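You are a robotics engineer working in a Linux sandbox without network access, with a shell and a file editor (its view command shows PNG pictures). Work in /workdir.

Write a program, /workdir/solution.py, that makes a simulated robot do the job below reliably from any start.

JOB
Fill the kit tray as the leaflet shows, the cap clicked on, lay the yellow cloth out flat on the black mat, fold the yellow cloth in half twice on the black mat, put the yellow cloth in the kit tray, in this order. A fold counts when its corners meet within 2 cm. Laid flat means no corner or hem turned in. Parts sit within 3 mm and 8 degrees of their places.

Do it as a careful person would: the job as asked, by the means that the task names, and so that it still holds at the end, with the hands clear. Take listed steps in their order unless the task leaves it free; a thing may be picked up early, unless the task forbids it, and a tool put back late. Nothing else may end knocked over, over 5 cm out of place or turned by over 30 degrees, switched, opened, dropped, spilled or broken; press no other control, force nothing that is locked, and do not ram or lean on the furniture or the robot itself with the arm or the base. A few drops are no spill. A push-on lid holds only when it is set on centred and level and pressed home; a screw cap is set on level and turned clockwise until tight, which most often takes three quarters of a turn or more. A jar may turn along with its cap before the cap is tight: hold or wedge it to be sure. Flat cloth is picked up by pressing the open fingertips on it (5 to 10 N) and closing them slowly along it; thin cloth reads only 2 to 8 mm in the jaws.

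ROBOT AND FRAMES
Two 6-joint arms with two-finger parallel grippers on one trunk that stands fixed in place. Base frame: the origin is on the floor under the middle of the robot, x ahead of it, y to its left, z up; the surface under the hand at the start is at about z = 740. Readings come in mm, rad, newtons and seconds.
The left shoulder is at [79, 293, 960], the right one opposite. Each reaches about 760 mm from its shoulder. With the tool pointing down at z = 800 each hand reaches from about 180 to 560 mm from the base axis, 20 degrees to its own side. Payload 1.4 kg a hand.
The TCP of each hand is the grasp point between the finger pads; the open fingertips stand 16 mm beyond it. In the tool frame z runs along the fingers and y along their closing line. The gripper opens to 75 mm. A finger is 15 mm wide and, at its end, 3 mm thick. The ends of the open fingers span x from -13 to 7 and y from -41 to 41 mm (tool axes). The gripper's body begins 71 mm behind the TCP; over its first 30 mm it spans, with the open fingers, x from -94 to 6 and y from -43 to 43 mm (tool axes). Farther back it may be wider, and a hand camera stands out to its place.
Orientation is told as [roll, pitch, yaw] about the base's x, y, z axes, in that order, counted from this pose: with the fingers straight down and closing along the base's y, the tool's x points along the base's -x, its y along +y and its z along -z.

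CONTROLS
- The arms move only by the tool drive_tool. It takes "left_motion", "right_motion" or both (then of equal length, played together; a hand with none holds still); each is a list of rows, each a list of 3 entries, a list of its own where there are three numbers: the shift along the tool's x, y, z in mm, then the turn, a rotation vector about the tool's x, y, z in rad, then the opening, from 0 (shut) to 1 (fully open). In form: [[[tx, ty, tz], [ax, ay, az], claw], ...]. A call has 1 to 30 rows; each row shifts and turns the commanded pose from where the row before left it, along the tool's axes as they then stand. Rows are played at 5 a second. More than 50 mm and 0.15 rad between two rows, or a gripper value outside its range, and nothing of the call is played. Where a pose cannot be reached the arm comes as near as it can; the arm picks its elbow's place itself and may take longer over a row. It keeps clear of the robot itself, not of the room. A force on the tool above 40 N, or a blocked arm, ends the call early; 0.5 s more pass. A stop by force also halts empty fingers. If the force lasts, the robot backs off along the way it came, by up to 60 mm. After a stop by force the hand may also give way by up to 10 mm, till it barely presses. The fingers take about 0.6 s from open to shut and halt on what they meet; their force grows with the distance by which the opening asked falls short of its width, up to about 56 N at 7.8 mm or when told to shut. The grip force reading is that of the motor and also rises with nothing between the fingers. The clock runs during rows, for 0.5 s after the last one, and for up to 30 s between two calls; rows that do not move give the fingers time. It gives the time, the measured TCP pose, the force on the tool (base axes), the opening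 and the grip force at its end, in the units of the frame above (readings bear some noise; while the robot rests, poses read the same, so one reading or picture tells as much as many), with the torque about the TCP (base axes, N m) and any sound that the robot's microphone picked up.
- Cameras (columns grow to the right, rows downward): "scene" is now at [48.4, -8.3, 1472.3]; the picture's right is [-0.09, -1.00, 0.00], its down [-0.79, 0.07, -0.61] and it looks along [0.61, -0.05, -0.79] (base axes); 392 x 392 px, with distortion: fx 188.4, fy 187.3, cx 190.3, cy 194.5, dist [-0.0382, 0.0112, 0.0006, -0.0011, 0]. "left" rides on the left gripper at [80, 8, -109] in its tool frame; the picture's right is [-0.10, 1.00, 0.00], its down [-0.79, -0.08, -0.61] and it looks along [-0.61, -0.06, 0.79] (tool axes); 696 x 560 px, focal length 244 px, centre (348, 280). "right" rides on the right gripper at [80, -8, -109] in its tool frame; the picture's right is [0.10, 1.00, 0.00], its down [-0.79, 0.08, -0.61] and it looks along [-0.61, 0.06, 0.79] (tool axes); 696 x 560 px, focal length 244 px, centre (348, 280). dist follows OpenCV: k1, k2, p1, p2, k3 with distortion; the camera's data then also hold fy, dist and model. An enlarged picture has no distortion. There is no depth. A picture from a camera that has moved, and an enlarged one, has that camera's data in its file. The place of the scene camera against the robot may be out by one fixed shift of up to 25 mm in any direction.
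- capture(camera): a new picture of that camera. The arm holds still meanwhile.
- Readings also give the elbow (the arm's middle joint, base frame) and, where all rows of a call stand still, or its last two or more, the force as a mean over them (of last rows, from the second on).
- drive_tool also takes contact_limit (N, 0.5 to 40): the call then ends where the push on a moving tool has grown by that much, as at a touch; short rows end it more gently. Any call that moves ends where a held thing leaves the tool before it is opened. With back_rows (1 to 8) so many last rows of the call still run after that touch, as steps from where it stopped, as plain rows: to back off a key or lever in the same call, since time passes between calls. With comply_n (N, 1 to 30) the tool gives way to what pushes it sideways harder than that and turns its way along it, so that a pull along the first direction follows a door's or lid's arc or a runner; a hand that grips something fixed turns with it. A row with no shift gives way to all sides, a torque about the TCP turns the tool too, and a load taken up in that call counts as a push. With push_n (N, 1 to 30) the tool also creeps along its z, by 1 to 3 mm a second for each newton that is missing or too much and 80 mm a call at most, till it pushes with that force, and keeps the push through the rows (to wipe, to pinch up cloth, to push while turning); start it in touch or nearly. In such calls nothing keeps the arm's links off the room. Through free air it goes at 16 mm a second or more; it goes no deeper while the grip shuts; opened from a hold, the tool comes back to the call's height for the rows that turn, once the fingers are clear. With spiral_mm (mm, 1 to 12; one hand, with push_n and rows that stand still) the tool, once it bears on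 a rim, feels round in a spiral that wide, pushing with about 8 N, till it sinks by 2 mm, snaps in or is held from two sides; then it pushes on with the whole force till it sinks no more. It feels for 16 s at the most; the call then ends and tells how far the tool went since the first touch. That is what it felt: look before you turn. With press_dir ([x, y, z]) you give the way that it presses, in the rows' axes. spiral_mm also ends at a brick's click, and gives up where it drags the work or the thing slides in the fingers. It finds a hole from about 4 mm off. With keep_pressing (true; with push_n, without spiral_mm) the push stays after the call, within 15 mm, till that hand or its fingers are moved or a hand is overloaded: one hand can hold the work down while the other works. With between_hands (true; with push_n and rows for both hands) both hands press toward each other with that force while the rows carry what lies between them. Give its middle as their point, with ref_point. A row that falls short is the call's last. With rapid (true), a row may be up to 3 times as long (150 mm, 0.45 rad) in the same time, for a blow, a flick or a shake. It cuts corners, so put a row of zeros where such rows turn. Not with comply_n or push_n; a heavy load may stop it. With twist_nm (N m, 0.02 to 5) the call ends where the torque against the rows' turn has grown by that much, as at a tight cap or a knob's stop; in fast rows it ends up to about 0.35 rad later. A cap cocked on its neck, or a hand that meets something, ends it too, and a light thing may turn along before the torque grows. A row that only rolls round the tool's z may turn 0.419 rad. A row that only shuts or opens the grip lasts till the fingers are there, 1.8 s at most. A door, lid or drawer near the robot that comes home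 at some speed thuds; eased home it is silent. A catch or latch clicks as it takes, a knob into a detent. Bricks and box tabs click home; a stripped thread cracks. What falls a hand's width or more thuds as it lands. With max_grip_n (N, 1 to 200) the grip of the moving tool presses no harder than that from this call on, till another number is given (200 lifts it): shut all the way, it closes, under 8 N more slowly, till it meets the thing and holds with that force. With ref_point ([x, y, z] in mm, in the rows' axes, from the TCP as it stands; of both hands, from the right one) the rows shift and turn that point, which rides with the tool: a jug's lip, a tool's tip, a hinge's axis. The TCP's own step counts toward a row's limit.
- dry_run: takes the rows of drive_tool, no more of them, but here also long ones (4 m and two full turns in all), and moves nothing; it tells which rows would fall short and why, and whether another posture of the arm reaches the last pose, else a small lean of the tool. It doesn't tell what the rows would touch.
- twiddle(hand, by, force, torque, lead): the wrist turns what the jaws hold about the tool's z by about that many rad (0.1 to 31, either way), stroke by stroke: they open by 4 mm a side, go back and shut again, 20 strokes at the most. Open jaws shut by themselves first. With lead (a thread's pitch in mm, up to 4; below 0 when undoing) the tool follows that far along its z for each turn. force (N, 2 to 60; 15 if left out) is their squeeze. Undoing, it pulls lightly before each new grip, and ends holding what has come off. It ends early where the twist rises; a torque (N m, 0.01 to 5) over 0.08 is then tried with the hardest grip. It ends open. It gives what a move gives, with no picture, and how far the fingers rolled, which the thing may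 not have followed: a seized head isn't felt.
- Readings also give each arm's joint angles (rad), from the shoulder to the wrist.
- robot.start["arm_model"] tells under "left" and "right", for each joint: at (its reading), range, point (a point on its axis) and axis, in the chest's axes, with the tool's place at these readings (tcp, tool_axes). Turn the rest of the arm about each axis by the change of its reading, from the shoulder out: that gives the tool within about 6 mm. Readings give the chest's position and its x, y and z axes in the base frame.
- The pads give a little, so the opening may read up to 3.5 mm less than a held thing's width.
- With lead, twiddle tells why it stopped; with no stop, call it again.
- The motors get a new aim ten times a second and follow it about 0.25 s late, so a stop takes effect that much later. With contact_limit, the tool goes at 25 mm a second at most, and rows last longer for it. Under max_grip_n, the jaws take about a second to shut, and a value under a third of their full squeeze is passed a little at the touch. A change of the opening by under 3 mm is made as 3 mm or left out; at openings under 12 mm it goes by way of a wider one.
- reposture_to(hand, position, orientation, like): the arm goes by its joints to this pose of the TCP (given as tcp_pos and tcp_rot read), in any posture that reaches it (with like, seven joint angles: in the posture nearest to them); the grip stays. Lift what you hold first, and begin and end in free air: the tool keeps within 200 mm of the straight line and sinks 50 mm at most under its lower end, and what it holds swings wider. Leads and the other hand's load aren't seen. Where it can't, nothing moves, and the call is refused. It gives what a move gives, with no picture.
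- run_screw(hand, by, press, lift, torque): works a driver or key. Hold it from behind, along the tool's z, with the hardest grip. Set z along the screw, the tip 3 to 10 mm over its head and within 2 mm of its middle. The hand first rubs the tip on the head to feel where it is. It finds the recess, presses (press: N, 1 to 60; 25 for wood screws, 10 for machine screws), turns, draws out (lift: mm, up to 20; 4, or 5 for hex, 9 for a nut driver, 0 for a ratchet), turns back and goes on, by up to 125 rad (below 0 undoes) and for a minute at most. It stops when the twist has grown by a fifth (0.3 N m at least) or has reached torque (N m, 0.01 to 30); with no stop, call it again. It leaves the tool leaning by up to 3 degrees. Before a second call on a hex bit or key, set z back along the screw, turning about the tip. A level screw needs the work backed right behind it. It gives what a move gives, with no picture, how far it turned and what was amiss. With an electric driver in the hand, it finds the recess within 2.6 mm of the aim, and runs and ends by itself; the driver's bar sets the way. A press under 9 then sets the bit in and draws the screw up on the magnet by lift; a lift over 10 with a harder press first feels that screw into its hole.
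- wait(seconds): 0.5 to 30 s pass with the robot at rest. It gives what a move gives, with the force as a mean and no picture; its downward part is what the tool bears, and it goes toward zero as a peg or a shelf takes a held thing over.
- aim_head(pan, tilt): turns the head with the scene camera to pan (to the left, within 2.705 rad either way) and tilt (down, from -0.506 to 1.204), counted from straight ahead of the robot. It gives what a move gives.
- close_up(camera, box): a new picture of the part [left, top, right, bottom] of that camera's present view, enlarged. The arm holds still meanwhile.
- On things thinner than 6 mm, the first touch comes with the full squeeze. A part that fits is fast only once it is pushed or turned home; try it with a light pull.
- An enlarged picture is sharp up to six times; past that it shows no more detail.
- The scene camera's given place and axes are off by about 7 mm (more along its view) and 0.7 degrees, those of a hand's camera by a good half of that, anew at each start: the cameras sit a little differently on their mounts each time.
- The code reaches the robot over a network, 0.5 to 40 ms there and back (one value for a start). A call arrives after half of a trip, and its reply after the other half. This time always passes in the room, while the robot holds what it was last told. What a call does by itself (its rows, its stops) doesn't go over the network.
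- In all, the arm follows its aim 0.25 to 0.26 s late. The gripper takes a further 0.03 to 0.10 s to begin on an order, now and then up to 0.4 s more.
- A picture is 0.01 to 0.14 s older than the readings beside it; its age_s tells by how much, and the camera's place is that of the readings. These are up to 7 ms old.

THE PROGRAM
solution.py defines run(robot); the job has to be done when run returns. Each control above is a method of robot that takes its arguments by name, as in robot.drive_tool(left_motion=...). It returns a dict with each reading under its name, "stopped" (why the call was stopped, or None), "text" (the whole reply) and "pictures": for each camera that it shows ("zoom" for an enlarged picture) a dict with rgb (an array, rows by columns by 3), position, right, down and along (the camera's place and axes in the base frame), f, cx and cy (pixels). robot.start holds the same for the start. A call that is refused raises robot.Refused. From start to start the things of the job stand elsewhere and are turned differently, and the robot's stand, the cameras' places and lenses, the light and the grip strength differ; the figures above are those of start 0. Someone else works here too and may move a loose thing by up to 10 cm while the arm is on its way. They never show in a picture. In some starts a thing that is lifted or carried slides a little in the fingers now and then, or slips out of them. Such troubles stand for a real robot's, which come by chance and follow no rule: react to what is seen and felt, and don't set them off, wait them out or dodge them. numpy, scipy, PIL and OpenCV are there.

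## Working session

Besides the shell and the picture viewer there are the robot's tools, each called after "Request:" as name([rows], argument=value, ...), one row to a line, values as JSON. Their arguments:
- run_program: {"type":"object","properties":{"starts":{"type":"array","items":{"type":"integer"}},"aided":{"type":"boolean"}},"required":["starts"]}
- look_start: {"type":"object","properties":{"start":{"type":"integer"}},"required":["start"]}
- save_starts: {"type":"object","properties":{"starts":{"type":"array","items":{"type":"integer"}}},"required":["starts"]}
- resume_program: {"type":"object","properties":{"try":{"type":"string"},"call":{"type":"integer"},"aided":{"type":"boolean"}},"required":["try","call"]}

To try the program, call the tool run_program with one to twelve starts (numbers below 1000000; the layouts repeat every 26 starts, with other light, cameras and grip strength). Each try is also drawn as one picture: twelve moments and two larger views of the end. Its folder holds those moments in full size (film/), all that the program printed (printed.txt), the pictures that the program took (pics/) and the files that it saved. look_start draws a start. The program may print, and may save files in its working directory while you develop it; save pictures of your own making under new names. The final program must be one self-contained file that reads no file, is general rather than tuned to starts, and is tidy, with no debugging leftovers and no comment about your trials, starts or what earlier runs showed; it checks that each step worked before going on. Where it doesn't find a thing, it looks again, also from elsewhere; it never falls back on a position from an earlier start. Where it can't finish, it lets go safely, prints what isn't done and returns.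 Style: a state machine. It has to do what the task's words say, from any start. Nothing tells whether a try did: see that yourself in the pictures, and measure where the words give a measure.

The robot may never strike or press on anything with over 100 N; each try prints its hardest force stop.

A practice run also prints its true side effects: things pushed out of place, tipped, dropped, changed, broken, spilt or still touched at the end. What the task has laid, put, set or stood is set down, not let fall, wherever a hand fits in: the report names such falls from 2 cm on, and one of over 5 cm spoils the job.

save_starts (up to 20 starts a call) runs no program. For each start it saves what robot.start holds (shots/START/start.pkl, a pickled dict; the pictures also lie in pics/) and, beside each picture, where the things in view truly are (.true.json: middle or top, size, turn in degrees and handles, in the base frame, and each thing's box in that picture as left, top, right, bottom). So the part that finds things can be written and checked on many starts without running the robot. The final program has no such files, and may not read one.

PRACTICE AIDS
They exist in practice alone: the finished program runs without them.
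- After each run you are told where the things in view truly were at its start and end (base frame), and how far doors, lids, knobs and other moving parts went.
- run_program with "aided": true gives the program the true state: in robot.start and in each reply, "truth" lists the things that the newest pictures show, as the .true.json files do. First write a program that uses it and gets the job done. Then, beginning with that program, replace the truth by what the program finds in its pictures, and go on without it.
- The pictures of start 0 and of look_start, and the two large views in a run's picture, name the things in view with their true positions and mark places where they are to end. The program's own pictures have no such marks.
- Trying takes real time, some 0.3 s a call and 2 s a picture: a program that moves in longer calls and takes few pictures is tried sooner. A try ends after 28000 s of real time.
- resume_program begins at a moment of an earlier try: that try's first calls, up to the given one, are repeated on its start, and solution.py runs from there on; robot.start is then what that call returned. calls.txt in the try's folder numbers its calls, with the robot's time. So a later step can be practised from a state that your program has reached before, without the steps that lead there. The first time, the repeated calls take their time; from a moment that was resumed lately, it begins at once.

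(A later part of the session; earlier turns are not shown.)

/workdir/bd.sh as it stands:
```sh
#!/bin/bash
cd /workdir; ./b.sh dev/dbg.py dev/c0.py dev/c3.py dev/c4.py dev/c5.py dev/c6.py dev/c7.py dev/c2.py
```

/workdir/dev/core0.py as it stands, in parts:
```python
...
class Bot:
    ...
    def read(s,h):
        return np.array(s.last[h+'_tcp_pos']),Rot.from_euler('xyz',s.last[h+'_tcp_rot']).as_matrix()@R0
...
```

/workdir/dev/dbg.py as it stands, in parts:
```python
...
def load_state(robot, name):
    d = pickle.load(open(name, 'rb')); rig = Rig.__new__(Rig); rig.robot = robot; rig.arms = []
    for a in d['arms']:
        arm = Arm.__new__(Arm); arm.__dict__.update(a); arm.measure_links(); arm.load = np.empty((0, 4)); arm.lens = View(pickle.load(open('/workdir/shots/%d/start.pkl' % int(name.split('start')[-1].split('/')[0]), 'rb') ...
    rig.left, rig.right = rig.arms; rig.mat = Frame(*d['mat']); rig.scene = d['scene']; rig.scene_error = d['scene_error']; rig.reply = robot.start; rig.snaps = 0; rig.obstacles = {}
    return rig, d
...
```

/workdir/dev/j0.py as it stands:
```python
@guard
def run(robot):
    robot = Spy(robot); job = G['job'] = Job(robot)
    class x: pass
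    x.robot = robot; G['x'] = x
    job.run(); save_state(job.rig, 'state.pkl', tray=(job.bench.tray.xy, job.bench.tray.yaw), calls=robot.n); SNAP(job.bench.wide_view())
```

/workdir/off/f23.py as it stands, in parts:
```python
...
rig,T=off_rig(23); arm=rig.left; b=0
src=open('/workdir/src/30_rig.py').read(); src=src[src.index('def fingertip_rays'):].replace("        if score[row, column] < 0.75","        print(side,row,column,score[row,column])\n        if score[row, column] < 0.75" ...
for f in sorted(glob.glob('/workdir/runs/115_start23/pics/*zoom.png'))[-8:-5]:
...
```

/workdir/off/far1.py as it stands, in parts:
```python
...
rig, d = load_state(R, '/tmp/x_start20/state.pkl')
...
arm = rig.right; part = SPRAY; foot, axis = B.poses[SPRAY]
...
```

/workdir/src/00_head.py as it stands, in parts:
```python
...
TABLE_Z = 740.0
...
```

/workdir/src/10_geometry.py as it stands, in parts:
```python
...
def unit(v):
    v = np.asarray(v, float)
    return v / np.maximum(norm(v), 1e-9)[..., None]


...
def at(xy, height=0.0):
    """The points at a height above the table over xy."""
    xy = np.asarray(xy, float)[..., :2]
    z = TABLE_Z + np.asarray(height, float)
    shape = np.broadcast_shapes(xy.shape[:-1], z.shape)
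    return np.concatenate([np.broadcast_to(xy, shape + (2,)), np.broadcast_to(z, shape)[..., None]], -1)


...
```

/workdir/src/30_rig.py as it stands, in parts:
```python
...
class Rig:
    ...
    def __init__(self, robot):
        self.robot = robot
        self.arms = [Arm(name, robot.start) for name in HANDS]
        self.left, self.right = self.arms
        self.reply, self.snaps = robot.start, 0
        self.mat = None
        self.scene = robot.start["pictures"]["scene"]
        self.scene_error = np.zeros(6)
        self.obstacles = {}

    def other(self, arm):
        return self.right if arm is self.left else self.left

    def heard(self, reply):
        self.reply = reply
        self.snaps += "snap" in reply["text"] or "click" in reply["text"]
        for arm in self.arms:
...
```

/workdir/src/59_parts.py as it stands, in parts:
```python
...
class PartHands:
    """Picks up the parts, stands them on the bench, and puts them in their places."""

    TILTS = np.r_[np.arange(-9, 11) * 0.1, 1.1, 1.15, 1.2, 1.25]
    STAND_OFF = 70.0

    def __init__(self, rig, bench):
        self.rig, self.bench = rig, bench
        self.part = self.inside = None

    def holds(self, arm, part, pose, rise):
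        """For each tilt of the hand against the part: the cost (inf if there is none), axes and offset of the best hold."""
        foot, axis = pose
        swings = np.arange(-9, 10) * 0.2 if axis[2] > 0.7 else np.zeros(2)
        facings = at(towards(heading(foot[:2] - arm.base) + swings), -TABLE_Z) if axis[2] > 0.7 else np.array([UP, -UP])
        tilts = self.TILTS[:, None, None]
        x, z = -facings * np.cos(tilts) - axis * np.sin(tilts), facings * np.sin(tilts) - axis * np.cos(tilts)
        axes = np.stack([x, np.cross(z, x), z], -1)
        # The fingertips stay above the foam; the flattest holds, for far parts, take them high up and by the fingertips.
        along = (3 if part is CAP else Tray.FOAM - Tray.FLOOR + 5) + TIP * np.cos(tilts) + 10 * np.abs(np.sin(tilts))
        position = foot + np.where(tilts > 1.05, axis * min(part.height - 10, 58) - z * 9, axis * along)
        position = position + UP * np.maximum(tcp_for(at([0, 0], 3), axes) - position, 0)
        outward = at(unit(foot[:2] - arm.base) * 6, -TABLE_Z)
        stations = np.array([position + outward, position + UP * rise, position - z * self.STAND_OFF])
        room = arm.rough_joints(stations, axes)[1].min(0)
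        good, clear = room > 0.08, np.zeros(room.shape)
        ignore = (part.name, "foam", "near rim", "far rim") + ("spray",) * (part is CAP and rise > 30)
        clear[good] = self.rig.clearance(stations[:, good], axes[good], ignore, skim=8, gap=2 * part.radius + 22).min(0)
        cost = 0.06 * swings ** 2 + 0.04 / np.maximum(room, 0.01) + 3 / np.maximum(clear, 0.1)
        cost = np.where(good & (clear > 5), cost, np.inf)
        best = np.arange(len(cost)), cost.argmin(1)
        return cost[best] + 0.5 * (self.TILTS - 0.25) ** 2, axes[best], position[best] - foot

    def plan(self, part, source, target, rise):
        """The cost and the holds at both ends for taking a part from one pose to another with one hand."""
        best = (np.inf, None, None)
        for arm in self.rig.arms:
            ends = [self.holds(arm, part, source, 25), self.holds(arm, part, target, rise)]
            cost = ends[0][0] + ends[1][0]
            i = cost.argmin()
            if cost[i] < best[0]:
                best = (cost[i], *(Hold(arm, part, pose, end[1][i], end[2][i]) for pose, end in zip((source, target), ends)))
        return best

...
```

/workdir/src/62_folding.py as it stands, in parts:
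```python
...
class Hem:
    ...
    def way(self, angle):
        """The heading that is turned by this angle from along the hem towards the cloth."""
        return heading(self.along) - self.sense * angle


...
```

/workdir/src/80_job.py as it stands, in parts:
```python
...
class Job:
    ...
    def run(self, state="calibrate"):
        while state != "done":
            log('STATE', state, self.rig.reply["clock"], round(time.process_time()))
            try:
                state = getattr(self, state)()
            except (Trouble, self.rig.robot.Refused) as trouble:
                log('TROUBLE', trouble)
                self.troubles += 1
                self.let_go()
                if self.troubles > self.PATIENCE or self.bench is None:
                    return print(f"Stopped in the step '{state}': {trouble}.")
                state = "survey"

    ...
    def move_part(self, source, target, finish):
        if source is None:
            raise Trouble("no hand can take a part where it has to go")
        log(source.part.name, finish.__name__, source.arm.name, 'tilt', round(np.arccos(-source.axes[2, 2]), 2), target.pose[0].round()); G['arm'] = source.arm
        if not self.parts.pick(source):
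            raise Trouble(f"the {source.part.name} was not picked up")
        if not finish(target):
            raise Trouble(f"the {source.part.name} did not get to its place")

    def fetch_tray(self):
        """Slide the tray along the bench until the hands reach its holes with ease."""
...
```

```bash
cd /workdir; python3 - <<'E'
s=open('src/59_parts.py').read()
s=s.replace("1.1, 1.15, 1.2, 1.25]","1.1, 1.15, 1.2, 1.23]").replace("min(part.height - 10, 58)","min(part.height - 10, 60)")
s=s.replace("outward = at(unit(foot[:2] - arm.base) * 6, -TABLE_Z)","outward = at(unit(foot[:2] - arm.base), -TABLE_Z) * np.where(tilts > 1.05, 2, 6)")
s=s.replace("best = np.arange(len(cost)), cost.argmin(1)","best = np.arange(len(cost)), self.rig.varied(cost).argmin(1)")
s=s.replace("            i = cost.argmin()\n","            i = self.rig.varied(cost).argmin()\n")
open('src/59_parts.py','w').write(s)
s=open('src/30_rig.py').read()
s=s.replace('''        self.obstacles = {}

''','''        self.obstacles = {}
        self.variety, self.chance = 0.0, np.random.default_rng(0)

    def varied(self, costs):
        """Costs with some chance in them after a failure, so that the next attempt goes another way."""
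        return costs + self.variety * self.chance.random(np.shape(costs))

''',1)
open('src/30_rig.py','w').write(s)
s=open('src/80_job.py').read()
s=s.replace('''                self.troubles += 1
''','''                self.troubles += 1
                self.rig.variety += 0.3
''').replace('''did not get to its place")
''','''did not get to its place")
        self.rig.variety = 0.0
''')
open('src/80_job.py','w').write(s)
s=open('dev/dbg.py').read()
s=s.replace("rig.obstacles = {}","rig.obstacles = {}; rig.variety, rig.chance = 0.0, np.random.default_rng(0)")
open('dev/dbg.py','w').write(s)
E
./b.sh dev/dbg.py dev/p2.py dev/j0.py; python3 off/far1.py | head -3;  python3 off/plan1.py 20
```

```text
{'spray': array([ 784., -205.,  740.]), 'cap': array([ 492., -137.,  740.]), 'brush': array([ 504., -201.,  740.]), 'tube': array([ 603., -253.,  740.])} [-11.32 -34.04  -0.1    0.    -0.     0.01] [ 476. -120.]
[inf inf inf inf inf inf inf inf inf inf inf inf inf inf inf inf inf inf inf inf inf inf inf inf]
1.1 9 [-1.   -1.   -1.    0.87] [11.08  5.69  5.69 -4.11]
20 spray:sR1.1 spray:iL0.7 cap:iL0.6 brush:iL0.7 tube:sR0.4 tube:iL0.5 3
```

Request:
run_program(starts=[72], aided=true)

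```text
start 72: the program ran to its end; ended at 402 s after 381 calls; force stops 0; side effects: none; picture: runs/132_start72/film.png
truly, at the start (base frame, mm): screen spray middle [780.0, -170.0, 784.0], turned -50.0 degrees; dust brush middle [500.0, -166.0, 776.0], turned 70.0 degrees; swab tube middle [599.0, -218.0, 773.0], turned 65.0 degrees; spray cap middle [488.0, -102.0, 753.0], turned 29.0 degrees; yellow cloth middle [424.0, 134.0, 759.0], its own corners [[392.0, 246.0, 741.0], [444.0, 163.0, 741.0], [518.0, 105.0, 757.0], [342.0, 87.0, 741.0]], 30% lying open; black mat top [472.0, -85.0, 740.0], turned -90.0 degrees; kit tray top [595.0, 204.0, 744.0], turned -90.0 degrees; thumb nut middle [605.0, -305.0, 745.0], turned -90.0 degrees; kit tray middle [595.0, 235.0, 755.0], turned -90.0 degrees
truly, at the end (base frame, mm): screen spray middle [643.0, 327.0, 787.0], turned 48.0 degrees; dust brush middle [584.0, 327.0, 780.0], turned 107.0 degrees; swab tube middle [529.0, 326.0, 777.0], turned 173.0 degrees; spray cap middle [643.0, 327.0, 823.0], turned 62.0 degrees; yellow cloth middle [424.0, 134.0, 759.0], its own corners [[392.0, 246.0, 741.0], [444.0, 163.0, 741.0], [518.0, 102.0, 757.0], [342.0, 87.0, 741.0]], 30% lying open; black mat top [472.0, -85.0, 740.0], turned -90.0 degrees; kit tray top [590.0, 205.0, 744.0], turned -89.0 degrees
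```

```bash
cd /workdir; grep -vE "^   |survey" runs/132_start72/log.txt | head -40; cat src/55_cloth_sight.py src/60_cloth_moves.py
```

```text
STATE calibrate 0.0 0
STATE fill 67.6 5
relay inf inf
tube set_down right tilt 0.5 [418. -68. 740.]
STATE fill 98.0 7
relay inf 1.3634359192332177
spray set_down right tilt 1.23 [568. -63. 740.]
STATE fill 130.5 9
spray insert left tilt 0.7 [643. 301. 744.]
STATE fill 184.6 11
cap insert left tilt 0.6 [640. 302. 810.]
TROUBLE the cap was not picked up
STATE fill 202.6 12
cap insert left tilt 0.6 [639. 301. 810.]
TROUBLE the cap was not picked up
STATE fill 220.7 13
cap insert left tilt 0.6 [639. 301. 810.]
STATE fill 269.1 14
brush insert left tilt 0.8 [582. 299. 744.]
STATE fill 343.7 16
tube insert left tilt 0.5 [525. 296. 744.]
STATE flatten 402.2 17

# ---------------------------------------------------------------- seeing cloth

OUTLINE_BLUR = 1.5                          # outlines in pictures lie this far outside the cloth


def yellowness(rgb):
    return (np.minimum(rgb[..., 0], 1.5 * rgb[..., 1]) - rgb[..., 2] - np.maximum(rgb[..., 1] - rgb[..., 0], 0)) / (rgb.mean(-1) + 30)


def resample(contour, step=1.0):
    """Evenly spaced points along a closed contour."""
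    closed = np.vstack([contour, contour[:1]])
    way = np.r_[0, np.cumsum(norm(np.diff(closed, axis=0)))]
    marks = np.arange(0, way[-1] - step / 2, step)
    return np.stack([np.interp(marks, way, values) for values in closed.T], -1)


def area(contour):
    return cross2(contour, np.roll(contour, -1, 0)).sum() / 2


def cloth_outline(view, height=1.0):
    """The counter-clockwise outline of the largest yellow thing, taken to lie at this height, or None."""
    zoom = 3
    shade = cv2.resize(yellowness(view.rgb), None, fx=zoom, fy=zoom, interpolation=cv2.INTER_CUBIC)
    mask = cv2.morphologyEx((shade > 0.6).astype(np.uint8), cv2.MORPH_OPEN, np.ones((3, 3)))
    contours = cv2.findContours(mask, cv2.RETR_EXTERNAL, cv2.CHAIN_APPROX_NONE)[0]
    outlines = [view.on_table((contour[:, 0] + 0.5) / zoom - 0.5, height) for contour in contours]
    outline = max(outlines, key=lambda points: abs(area(points)), default=None)
    if outline is None or abs(area(outline)) < 2500:
        return None
    outline = ndimage.gaussian_filter1d(outline, 1.5, axis=0, mode="wrap")
    return resample(outline if area(outline) > 0 else outline[::-1])


class Corner:
    """A jutting point of an outline, with the lines of the two edges that meet there."""

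    def __init__(self, outline, index):
        self.index, self.xy = index, outline[index]
        lines, self.waver = [], 0.0
        for sense in (1, -1):
            points = outline[(index + sense * np.arange(4, 22)) % len(outline)]
            middle = points.mean(0)
            along = np.linalg.svd(points - middle)[2][0]
            along = along * np.sign(along @ (middle - self.xy))
            self.waver = max(self.waver, np.std(cross2(along, points - middle)))
            lines.append((middle, along))
        (a, self.ahead), (b, self.behind) = lines
        self.angle = (heading(self.behind) - heading(self.ahead)) % (2 * np.pi)
        self.inward = towards(heading(self.ahead) + self.angle / 2)
        apex = a + self.ahead * cross2(b - a, self.behind) / max(cross2(self.ahead, self.behind), 0.05)
        self.blunt = norm(outline - apex).min()
        self.trueness = float(np.exp(-((self.angle - np.pi / 2) / 0.35) ** 2 - (self.blunt / 1.5) ** 2 - (self.waver / 0.6) ** 2))


def find_corners(outline):
    before, after = np.roll(outline, 9, 0) - outline, np.roll(outline, -9, 0) - outline
    bend = np.arctan2(cross2(-before, after), np.sum(-before * after, -1))
    peaks = (bend == ndimage.maximum_filter1d(bend, 21, mode="wrap")) & (bend > 0.45)
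    return [Corner(outline, index) for index in np.flatnonzero(peaks)]


def pinch_spot(view, near, outward, line, opening):
    """The place farthest out along outward, round near, where both open fingertips land on the cloth, or None."""
    steps = np.arange(-100, 101.0)
    cells = near + np.stack(np.meshgrid(steps, steps, indexing="ij"), -1)
    pixels = view.project(at(cells, 2))
    cloth = (sample(yellowness(view.rgb), pixels) > 0.6) & view.sees(pixels)
    depth = ndimage.distance_transform_edt(ndimage.binary_closing(cloth, iterations=2))
    firm = np.min([ndimage.shift(depth, line * share * opening, order=1) for share in (-0.5, 0, 0.5)], 0) >= 9
    firm &= norm(cells - near) < 65
    return cells[firm][(cells[firm] @ outward).argmax()] if firm.any() else None


class Sheet:
    """The outline of the cloth as it lies, and the four-sided shape that fits it.

    Seen along the heading nearest to yaw, the corners are far left, near left, near right and far right."""

    def __init__(self, outline, yaw=0.0):
        self.outline, self.area = outline, area(outline)
        centre, _, angle = cv2.minAreaRect(outline.astype(np.float32))
        frame = Frame(centre, yaw + wrap(4 * (np.radians(angle) - yaw)) / 4)
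        self.tips = (frame.local(outline) @ box_corners([1, 1]).T).argmax(0)
        lines = []
        for first, last in zip(self.tips, np.roll(self.tips, -1)):
            count = max((last - first) % len(outline), 12)
            points = outline[(first + np.arange(count // 10, count - count // 10)) % len(outline)]
            fit = cv2.fitLine(points.astype(np.float32), cv2.DIST_HUBER, 1.0, 0.01, 0.01).ravel().astype(float)
            along = fit[:2] * np.sign(fit[:2] @ (points[-1] - points[0]))
            lines.append((fit[2:] + left_of(along) * OUTLINE_BLUR, along))
        self.corners = np.array([a + u * cross2(b - a, v) / max(cross2(u, v), 0.3)
                                 for (a, u), (b, v) in zip(lines[-1:] + lines, lines)])
        self.centre = self.corners.mean(0)
        self.edges = np.roll(self.corners, -1, 0) - self.corners
        self.sides = norm(self.edges)
        self.diagonals = norm(self.corners[:2] - self.corners[2:])
        self.frame = Frame(self.centre, heading(self.edges[2] - self.edges[0] + left_of(self.edges[1] - self.edges[3])))
        self.half = np.array([self.sides[::2].mean(), self.sides[1::2].mean()]) / 2

# ---------------------------------------------------------------- handling cloth

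PINCH_GAP = 50.0


def tcp_for(tips, axes):
    """The TCP that puts the lowest point of the shut fingertips at tips."""
    return tips - axes @ [-3.0, 0.0, TIP] + UP * 10 * np.abs(axes[..., 2, :1])


def walls(spots):
    """For each of two hands at {arm: point}, the plane midway between them."""
    if len(spots) == 1:
        return dict.fromkeys(spots)
    middle = np.mean([spot[:2] for spot in spots.values()], 0)
    return {arm: (middle, unit(spot[:2] - middle)) for arm, spot in spots.items()}


class ClothHands:
    """Pinches cloth and carries it along paths of the fingertips."""

    TURN, TILT, ROLL = grid(np.arange(-4, 5) * 0.2, np.arange(-9, 13) * 0.1, np.arange(-4, 5) * 0.24)
    SWIVELS = Rotation.from_euler("ZXY", np.stack([TURN, ROLL, -TILT], -1)).as_matrix()

    def __init__(self, rig):
        self.rig = rig
        self.yaw, self.axes, self.bite = {}, {}, {}

    def tip(self, arm):
        position, axes = arm.goal
        return position - tcp_for(np.zeros(3), axes)

    def postures(self, arm, xy, closing=None, leeway=0.0):
        """Ways to pinch at xy as (cost, yaw, axes, joints); closing is the line on which the jaws are to shut."""
        out = heading(xy - arm.base)
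        yaws = out + np.arange(-18, 19) * 0.1
        if closing is not None:
            offs = np.arange(-int(leeway / 0.1), int(leeway / 0.1) + 1) * 0.1
            yaws = heading(closing) + np.r_[offs + np.pi / 2, offs - np.pi / 2]
        yaw, tilt = grid(out + wrap(yaws - out), np.arange(-0.5, 0.96, 0.05))
        axes = hand_axes(yaw, tilt)
        good = np.all([self.rig.allows(arm, tcp_for(at(xy, h), axes), axes) for h in (0, 50)], 0)
        cost = 0.5 * np.abs(tilt) + 0.1 * (yaw - out) ** 2
        if closing is not None:
            cost = cost + 4 * (towards(yaw) @ closing) ** 2
        joints = arm.rough_joints(tcp_for(at(xy), axes), axes)[0]
        best = {}
        for i in sorted(np.flatnonzero(good), key=cost.__getitem__):
            best.setdefault((yaw[i], round(tilt[i] / 0.1)), i)
        return [(cost[i], yaw[i], axes[i], joints[i]) for i in best.values()]

    def plan(self, spots, closings=None, leeway=0.0):
        """The cost and the postures for pinching at {arm: xy}, or None."""
        options = [self.postures(arm, xy, (closings or {}).get(arm), leeway) for arm, xy in spots.items()]
        choices = sorted(itertools.product(*options), key=lambda choice: sum(way[0] for way in choice))
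        for choice in choices[:400]:
            ways = dict(zip(spots, choice))
            if len(ways) == 1 or self.rig.apart(ways[self.rig.left][3], ways[self.rig.right][3]) > 25:
                return sum(way[0] for way in choice), ways
        return None

    def pose(self, arm, xy, height):
        return tcp_for(at(xy, height), self.axes[arm]), self.axes[arm]

    def slide(self, strokes, push, gaps=None, rows=7, others=None):
        """Press the fingertips on the bench and draw them along {arm: (from, to)} while the jaws go through gaps."""
        paths = dict(others or {})
        for arm, (start, end) in strokes.items():
            touches = self.rig.joint_path(arm, [self.pose(arm, xy, 2) for xy in np.linspace(start, end, rows + 1)])
            paths[arm] = [q + arm.give(q, -UP * push) for q in touches]
        claws = None if gaps is None else dict.fromkeys(strokes, np.linspace(*gaps, rows + 1) / FULL_GAP)
        return self.rig.play(paths, claws)

    def shove_plan(self, tracks, turn):
        """The cost and the hands' axes for drawing fingertips along {arm: points} while they turn, or None.

        A hand that does it alone has its jaws open, so both of its fingertips must be level."""
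        options = []
        for arm, points in tracks.items():
            out = np.arctan2(*(points - arm.base).T[::-1])
            swing, tilt = grid(np.arange(-6, 7) * 0.3, np.arange(0, 0.91, 0.15))
            axes = hand_axes(out.mean() + swing[:, None] + turn * np.linspace(-0.5, 0.5, len(points)), tilt[:, None],
                             out if len(tracks) == 2 else None)
            good = np.all([self.rig.allows(arm, tcp_for(at(points, h), axes), axes) for h in (0, 60)], (0, 2))
            joints = arm.rough_joints(tcp_for(at(points), axes), axes)[0]
            options.append([(0.5 * tilt[i] + 0.1 * swing[i] ** 2, axes[i], joints[i]) for i in np.flatnonzero(good)])
        for choice in sorted(itertools.product(*options), key=lambda choice: sum(way[0] for way in choice))[:200]:
            joints = {arm: way[2] for arm, way in zip(tracks, choice)}
            if len(tracks) == 1 or all(self.rig.apart(joints[self.rig.left][i], joints[self.rig.right][i]) > 25
                                       for i in (0, len(points) // 2, -1)):
                return sum(way[0] for way in choice), {arm: way[1] for arm, way in zip(tracks, choice)}
        return None

    def shove(self, tracks, axes, push=4.0):
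        """Press the fingertips on the cloth and draw it along {arm: points}."""
        rig, starts = self.rig, {arm: points[0] for arm, points in tracks.items()}
        self.approach(starts, {arm: (0, 0, axes[arm][0]) for arm in tracks}, 0 if len(tracks) == 2 else 64)
        self.hover(starts, 16)
        rig.settle(*starts, within=2.5)
        self.hover(starts, 2, step=6)
        self.slide({arm: (xy, xy) for arm, xy in starts.items()}, push, rows=1)
        aims = {arm: points[-1] for arm, points in tracks.items()}
        ends = {arm: aims[arm] + self.touch(arm) - starts[arm] for arm in tracks}
        touches = {arm: rig.joint_path(arm, zip(tcp_for(at(tracks[arm], 2), axes[arm]), axes[arm])) for arm in tracks}
        rig.play({arm: [q + arm.give(q, -UP * push) for q in touches[arm]] for arm in tracks})
        self.axes = {arm: axes[arm][-1] for arm in tracks}
        for _ in range(3):
            strokes = {arm: (xy, xy + ends[arm] - self.touch(arm)) for arm, xy in aims.items()}
            if max(norm(end - start) for start, end in strokes.values()) < 2:
                break
            self.slide(strokes, push, rows=1)
            aims = {arm: end for arm, (_, end) in strokes.items()}
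        ends = {arm: self.touch(arm) for arm in tracks}
        self.hover(ends, 4, step=50)
        self.hover(ends, 50)

    def touch(self, arm):
        """Where over the bench the fingertips are."""
        position, axes = arm.pose
        return (position - tcp_for(np.zeros(3), axes))[:2]

    def hover(self, spots, height, **options):
        self.rig.move({arm: [self.pose(arm, xy, height)] for arm, xy in spots.items()}, **options)

    def adopt(self, ways):
        for arm, way in ways.items():
            self.yaw[arm], self.axes[arm] = way[1:3]

    def approach(self, spots, ways, opening):
        self.adopt(ways)
        self.rig.swing({arm: self.rig.joint_path(arm, [self.pose(arm, xy, 60)])[0] for arm, xy in spots.items()},
                       claws=dict.fromkeys(spots, opening / FULL_GAP))

    def pinch(self, spots, opening, push=6.0, yielding=None):
        """Pinch the cloth at {arm: xy}, while a hand that holds it already gives slack; True if all hold it."""
        rig, still = self.rig, {arm: (xy, xy) for arm, xy in spots.items()}
        self.hover(spots, 16, claws=dict.fromkeys(spots, opening / FULL_GAP))
        rig.settle(*spots, within=2.5)
        self.hover(spots, 2, step=6)
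        self.slide(still, push, rows=2)
        others = {}
        if yielding is not None:
            start = self.tip(yielding)[:2]
            slack = unit(next(iter(spots.values())) - start) * opening / 2
            others[yielding] = rig.joint_path(yielding, [self.pose(yielding, start + slack * min(i / 5, 1), 8) for i in range(1, 9)])
        if not self.slide(still, push, (opening, 0), others=others):
            rig.sync(*spots)
            self.slide(still, push, (0, 0), 4)
        self.hover(spots, 8, claws=dict.fromkeys(spots, 0))
        return self.holds(*spots)

    def take(self, arm, near, outward, opening=42.0, yielding=None):
        """With the hand hovering near it, pinch the point of the cloth that juts outward; True if it holds."""
        for attempt in range(3):
            view = self.rig.hand_view(arm)
            spot = pinch_spot(view, near, outward, unit(self.axes[arm][:2, 1]), opening)
            if spot is None:
                return False
            self.hover({arm: spot}, 50, claws={arm: opening / FULL_GAP})
            if self.pinch({arm: spot}, opening, yielding=yielding):
                self.bite[arm] = opening
                return True
            opening, near, yielding = opening + 10, spot, None
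            self.hover({arm: spot}, 60, claws={arm: opening / FULL_GAP})
        return False

    def spread(self, outward, opening=PINCH_GAP):
        """Let go by undoing the pinch: press on the cloth and draw the outer fingers along {arm: outward}."""
        self.axes = {arm: arm.goal[1] for arm in outward}
        spots = {arm: self.tip(arm)[:2] for arm in outward}
        ends = {}
        for arm, axes in self.axes.items():
            ends[arm] = spots[arm] + axes[:2, 1] * np.sign(axes[:2, 1] @ outward[arm]) * (opening / 2 + 5)
        self.hover(spots, 2, step=6)
        self.slide({arm: (xy, xy) for arm, xy in spots.items()}, 4, rows=2)
        self.slide({arm: (spots[arm], ends[arm]) for arm in spots}, 4, (0, opening + 8))
        self.hover(ends, 4)
        self.hover(ends, 50)

    def holds(self, *arms):
        return all(0.5 < arm.gap < 25 for arm in arms)

    def carry_axes(self, arm, tips, turn, last=False, level=False, trail=None):
        """The hand's possible axes where the fingertips are at {arm: point}, and what they cost in twist of the cloth."""
        axes = rot_z(self.yaw[arm] + turn) @ self.SWIVELS @ rot_z(-self.yaw[arm]) @ self.axes[arm]
        cost = self.TURN ** 2 + 0.5 * self.TILT ** 2 + 0.5 * self.ROLL ** 2
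        if level and last:
            cost = np.where(self.ROLL == 0, cost + 8 * self.TURN ** 2, np.inf)
        if trail is not None:
            lean = self.ROLL * (left_of(towards(self.yaw[arm] + turn)) @ trail)
            cost = cost + 30 * (self.TURN ** 2 + self.TILT ** 2) + (0.75 - lean) * (0.5 + 4 * last)
        good = cost < np.inf
        good[good] = self.rig.allows(arm, tcp_for(tips[arm], axes[good]), axes[good], 0.16, 13, wall=walls(tips)[arm])
        return axes[good], cost[good]

    def carry_cost(self, paths, turn, **ending):
        """What it costs to take the turned hands along {arm: points}; inf if they cannot go there."""
        stations, total = list(zip(*paths.values())), 0.0
        for i, station in reversed(list(enumerate(stations))):
            for arm in paths:
                cost = self.carry_axes(arm, dict(zip(paths, station)), turn, i == len(stations) - 1, **ending)[1]
                if len(cost) == 0:
                    return np.inf
                total += cost.min() / len(stations)
        return total

    def carry(self, paths, turn=0.0, level=False, trail=None, step=20.0, **options):
        """Take the fingertips along {arm: points} while the hands turn.

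        Level ends with both fingertips equally high; with trail, the fingers lean that way to lay the ridge over."""
        points = np.array([[self.tip(arm)] + list(path) for arm, path in paths.items()])
        way = np.r_[0, np.cumsum(norm(np.diff(points, axis=1)).max(0) + 1e-6)]
        marks = np.concatenate([np.linspace(a, b, int((b - a) / 50) + 2)[1:] for a, b in zip(way, way[1:])])
        tips = {arm: np.stack([np.interp(marks, way, values) for values in path.T], -1) for arm, path in zip(paths, points)}
        goals = {}
        for arm in paths:
            before, total, steps = arm.goal[1][None], np.zeros(1), []
            for i, mark in enumerate(marks):
                axes, cost = self.carry_axes(arm, {hand: tips[hand][i] for hand in paths}, turn * mark / way[-1],
                                             i == len(marks) - 1, level, trail)
                if len(cost) == 0:
                    raise Trouble(f"the {arm.name} hand cannot reach {np.round(tips[arm][i])}")
                sums = total + 4 * (3 - axes.reshape(-1, 9) @ before.reshape(-1, 9).T)
                steps.append((axes, sums.argmin(1)))
                before, total = axes, sums.min(1) + cost
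            index, goals[arm] = total.argmin(), []
            for tip, (axes, back) in zip(tips[arm][::-1], steps[::-1]):
                goals[arm].insert(0, (tcp_for(tip, axes[index]), axes[index]))
                index = back[index]
            self.yaw[arm], self.axes[arm] = self.yaw[arm] + turn, rot_z(turn) @ self.axes[arm]
        if not self.rig.move(goals, step, **options):
            raise Trouble("a hand was stopped: " + str(self.rig.reply["stopped"]))

    def withdraw(self, *arms):
        """Let go of a ridge that lies on its side: open a little and draw the fingers back."""
        self.rig.grip(dict.fromkeys(arms, 0.25), 3)
        backs = {arm: (arm.goal[0] - arm.goal[1][:, 2] * 30, arm.goal[1]) for arm in arms}
        self.rig.move({arm: [back, (back[0] + UP * 50, back[1])] for arm, back in backs.items()}, step=10)

    def let_go(self, *arms, opening=PINCH_GAP):
        self.rig.grip(dict.fromkeys(arms, opening / FULL_GAP), 3)
        self.carry({arm: [self.tip(arm) + UP * 70] for arm in arms})
```

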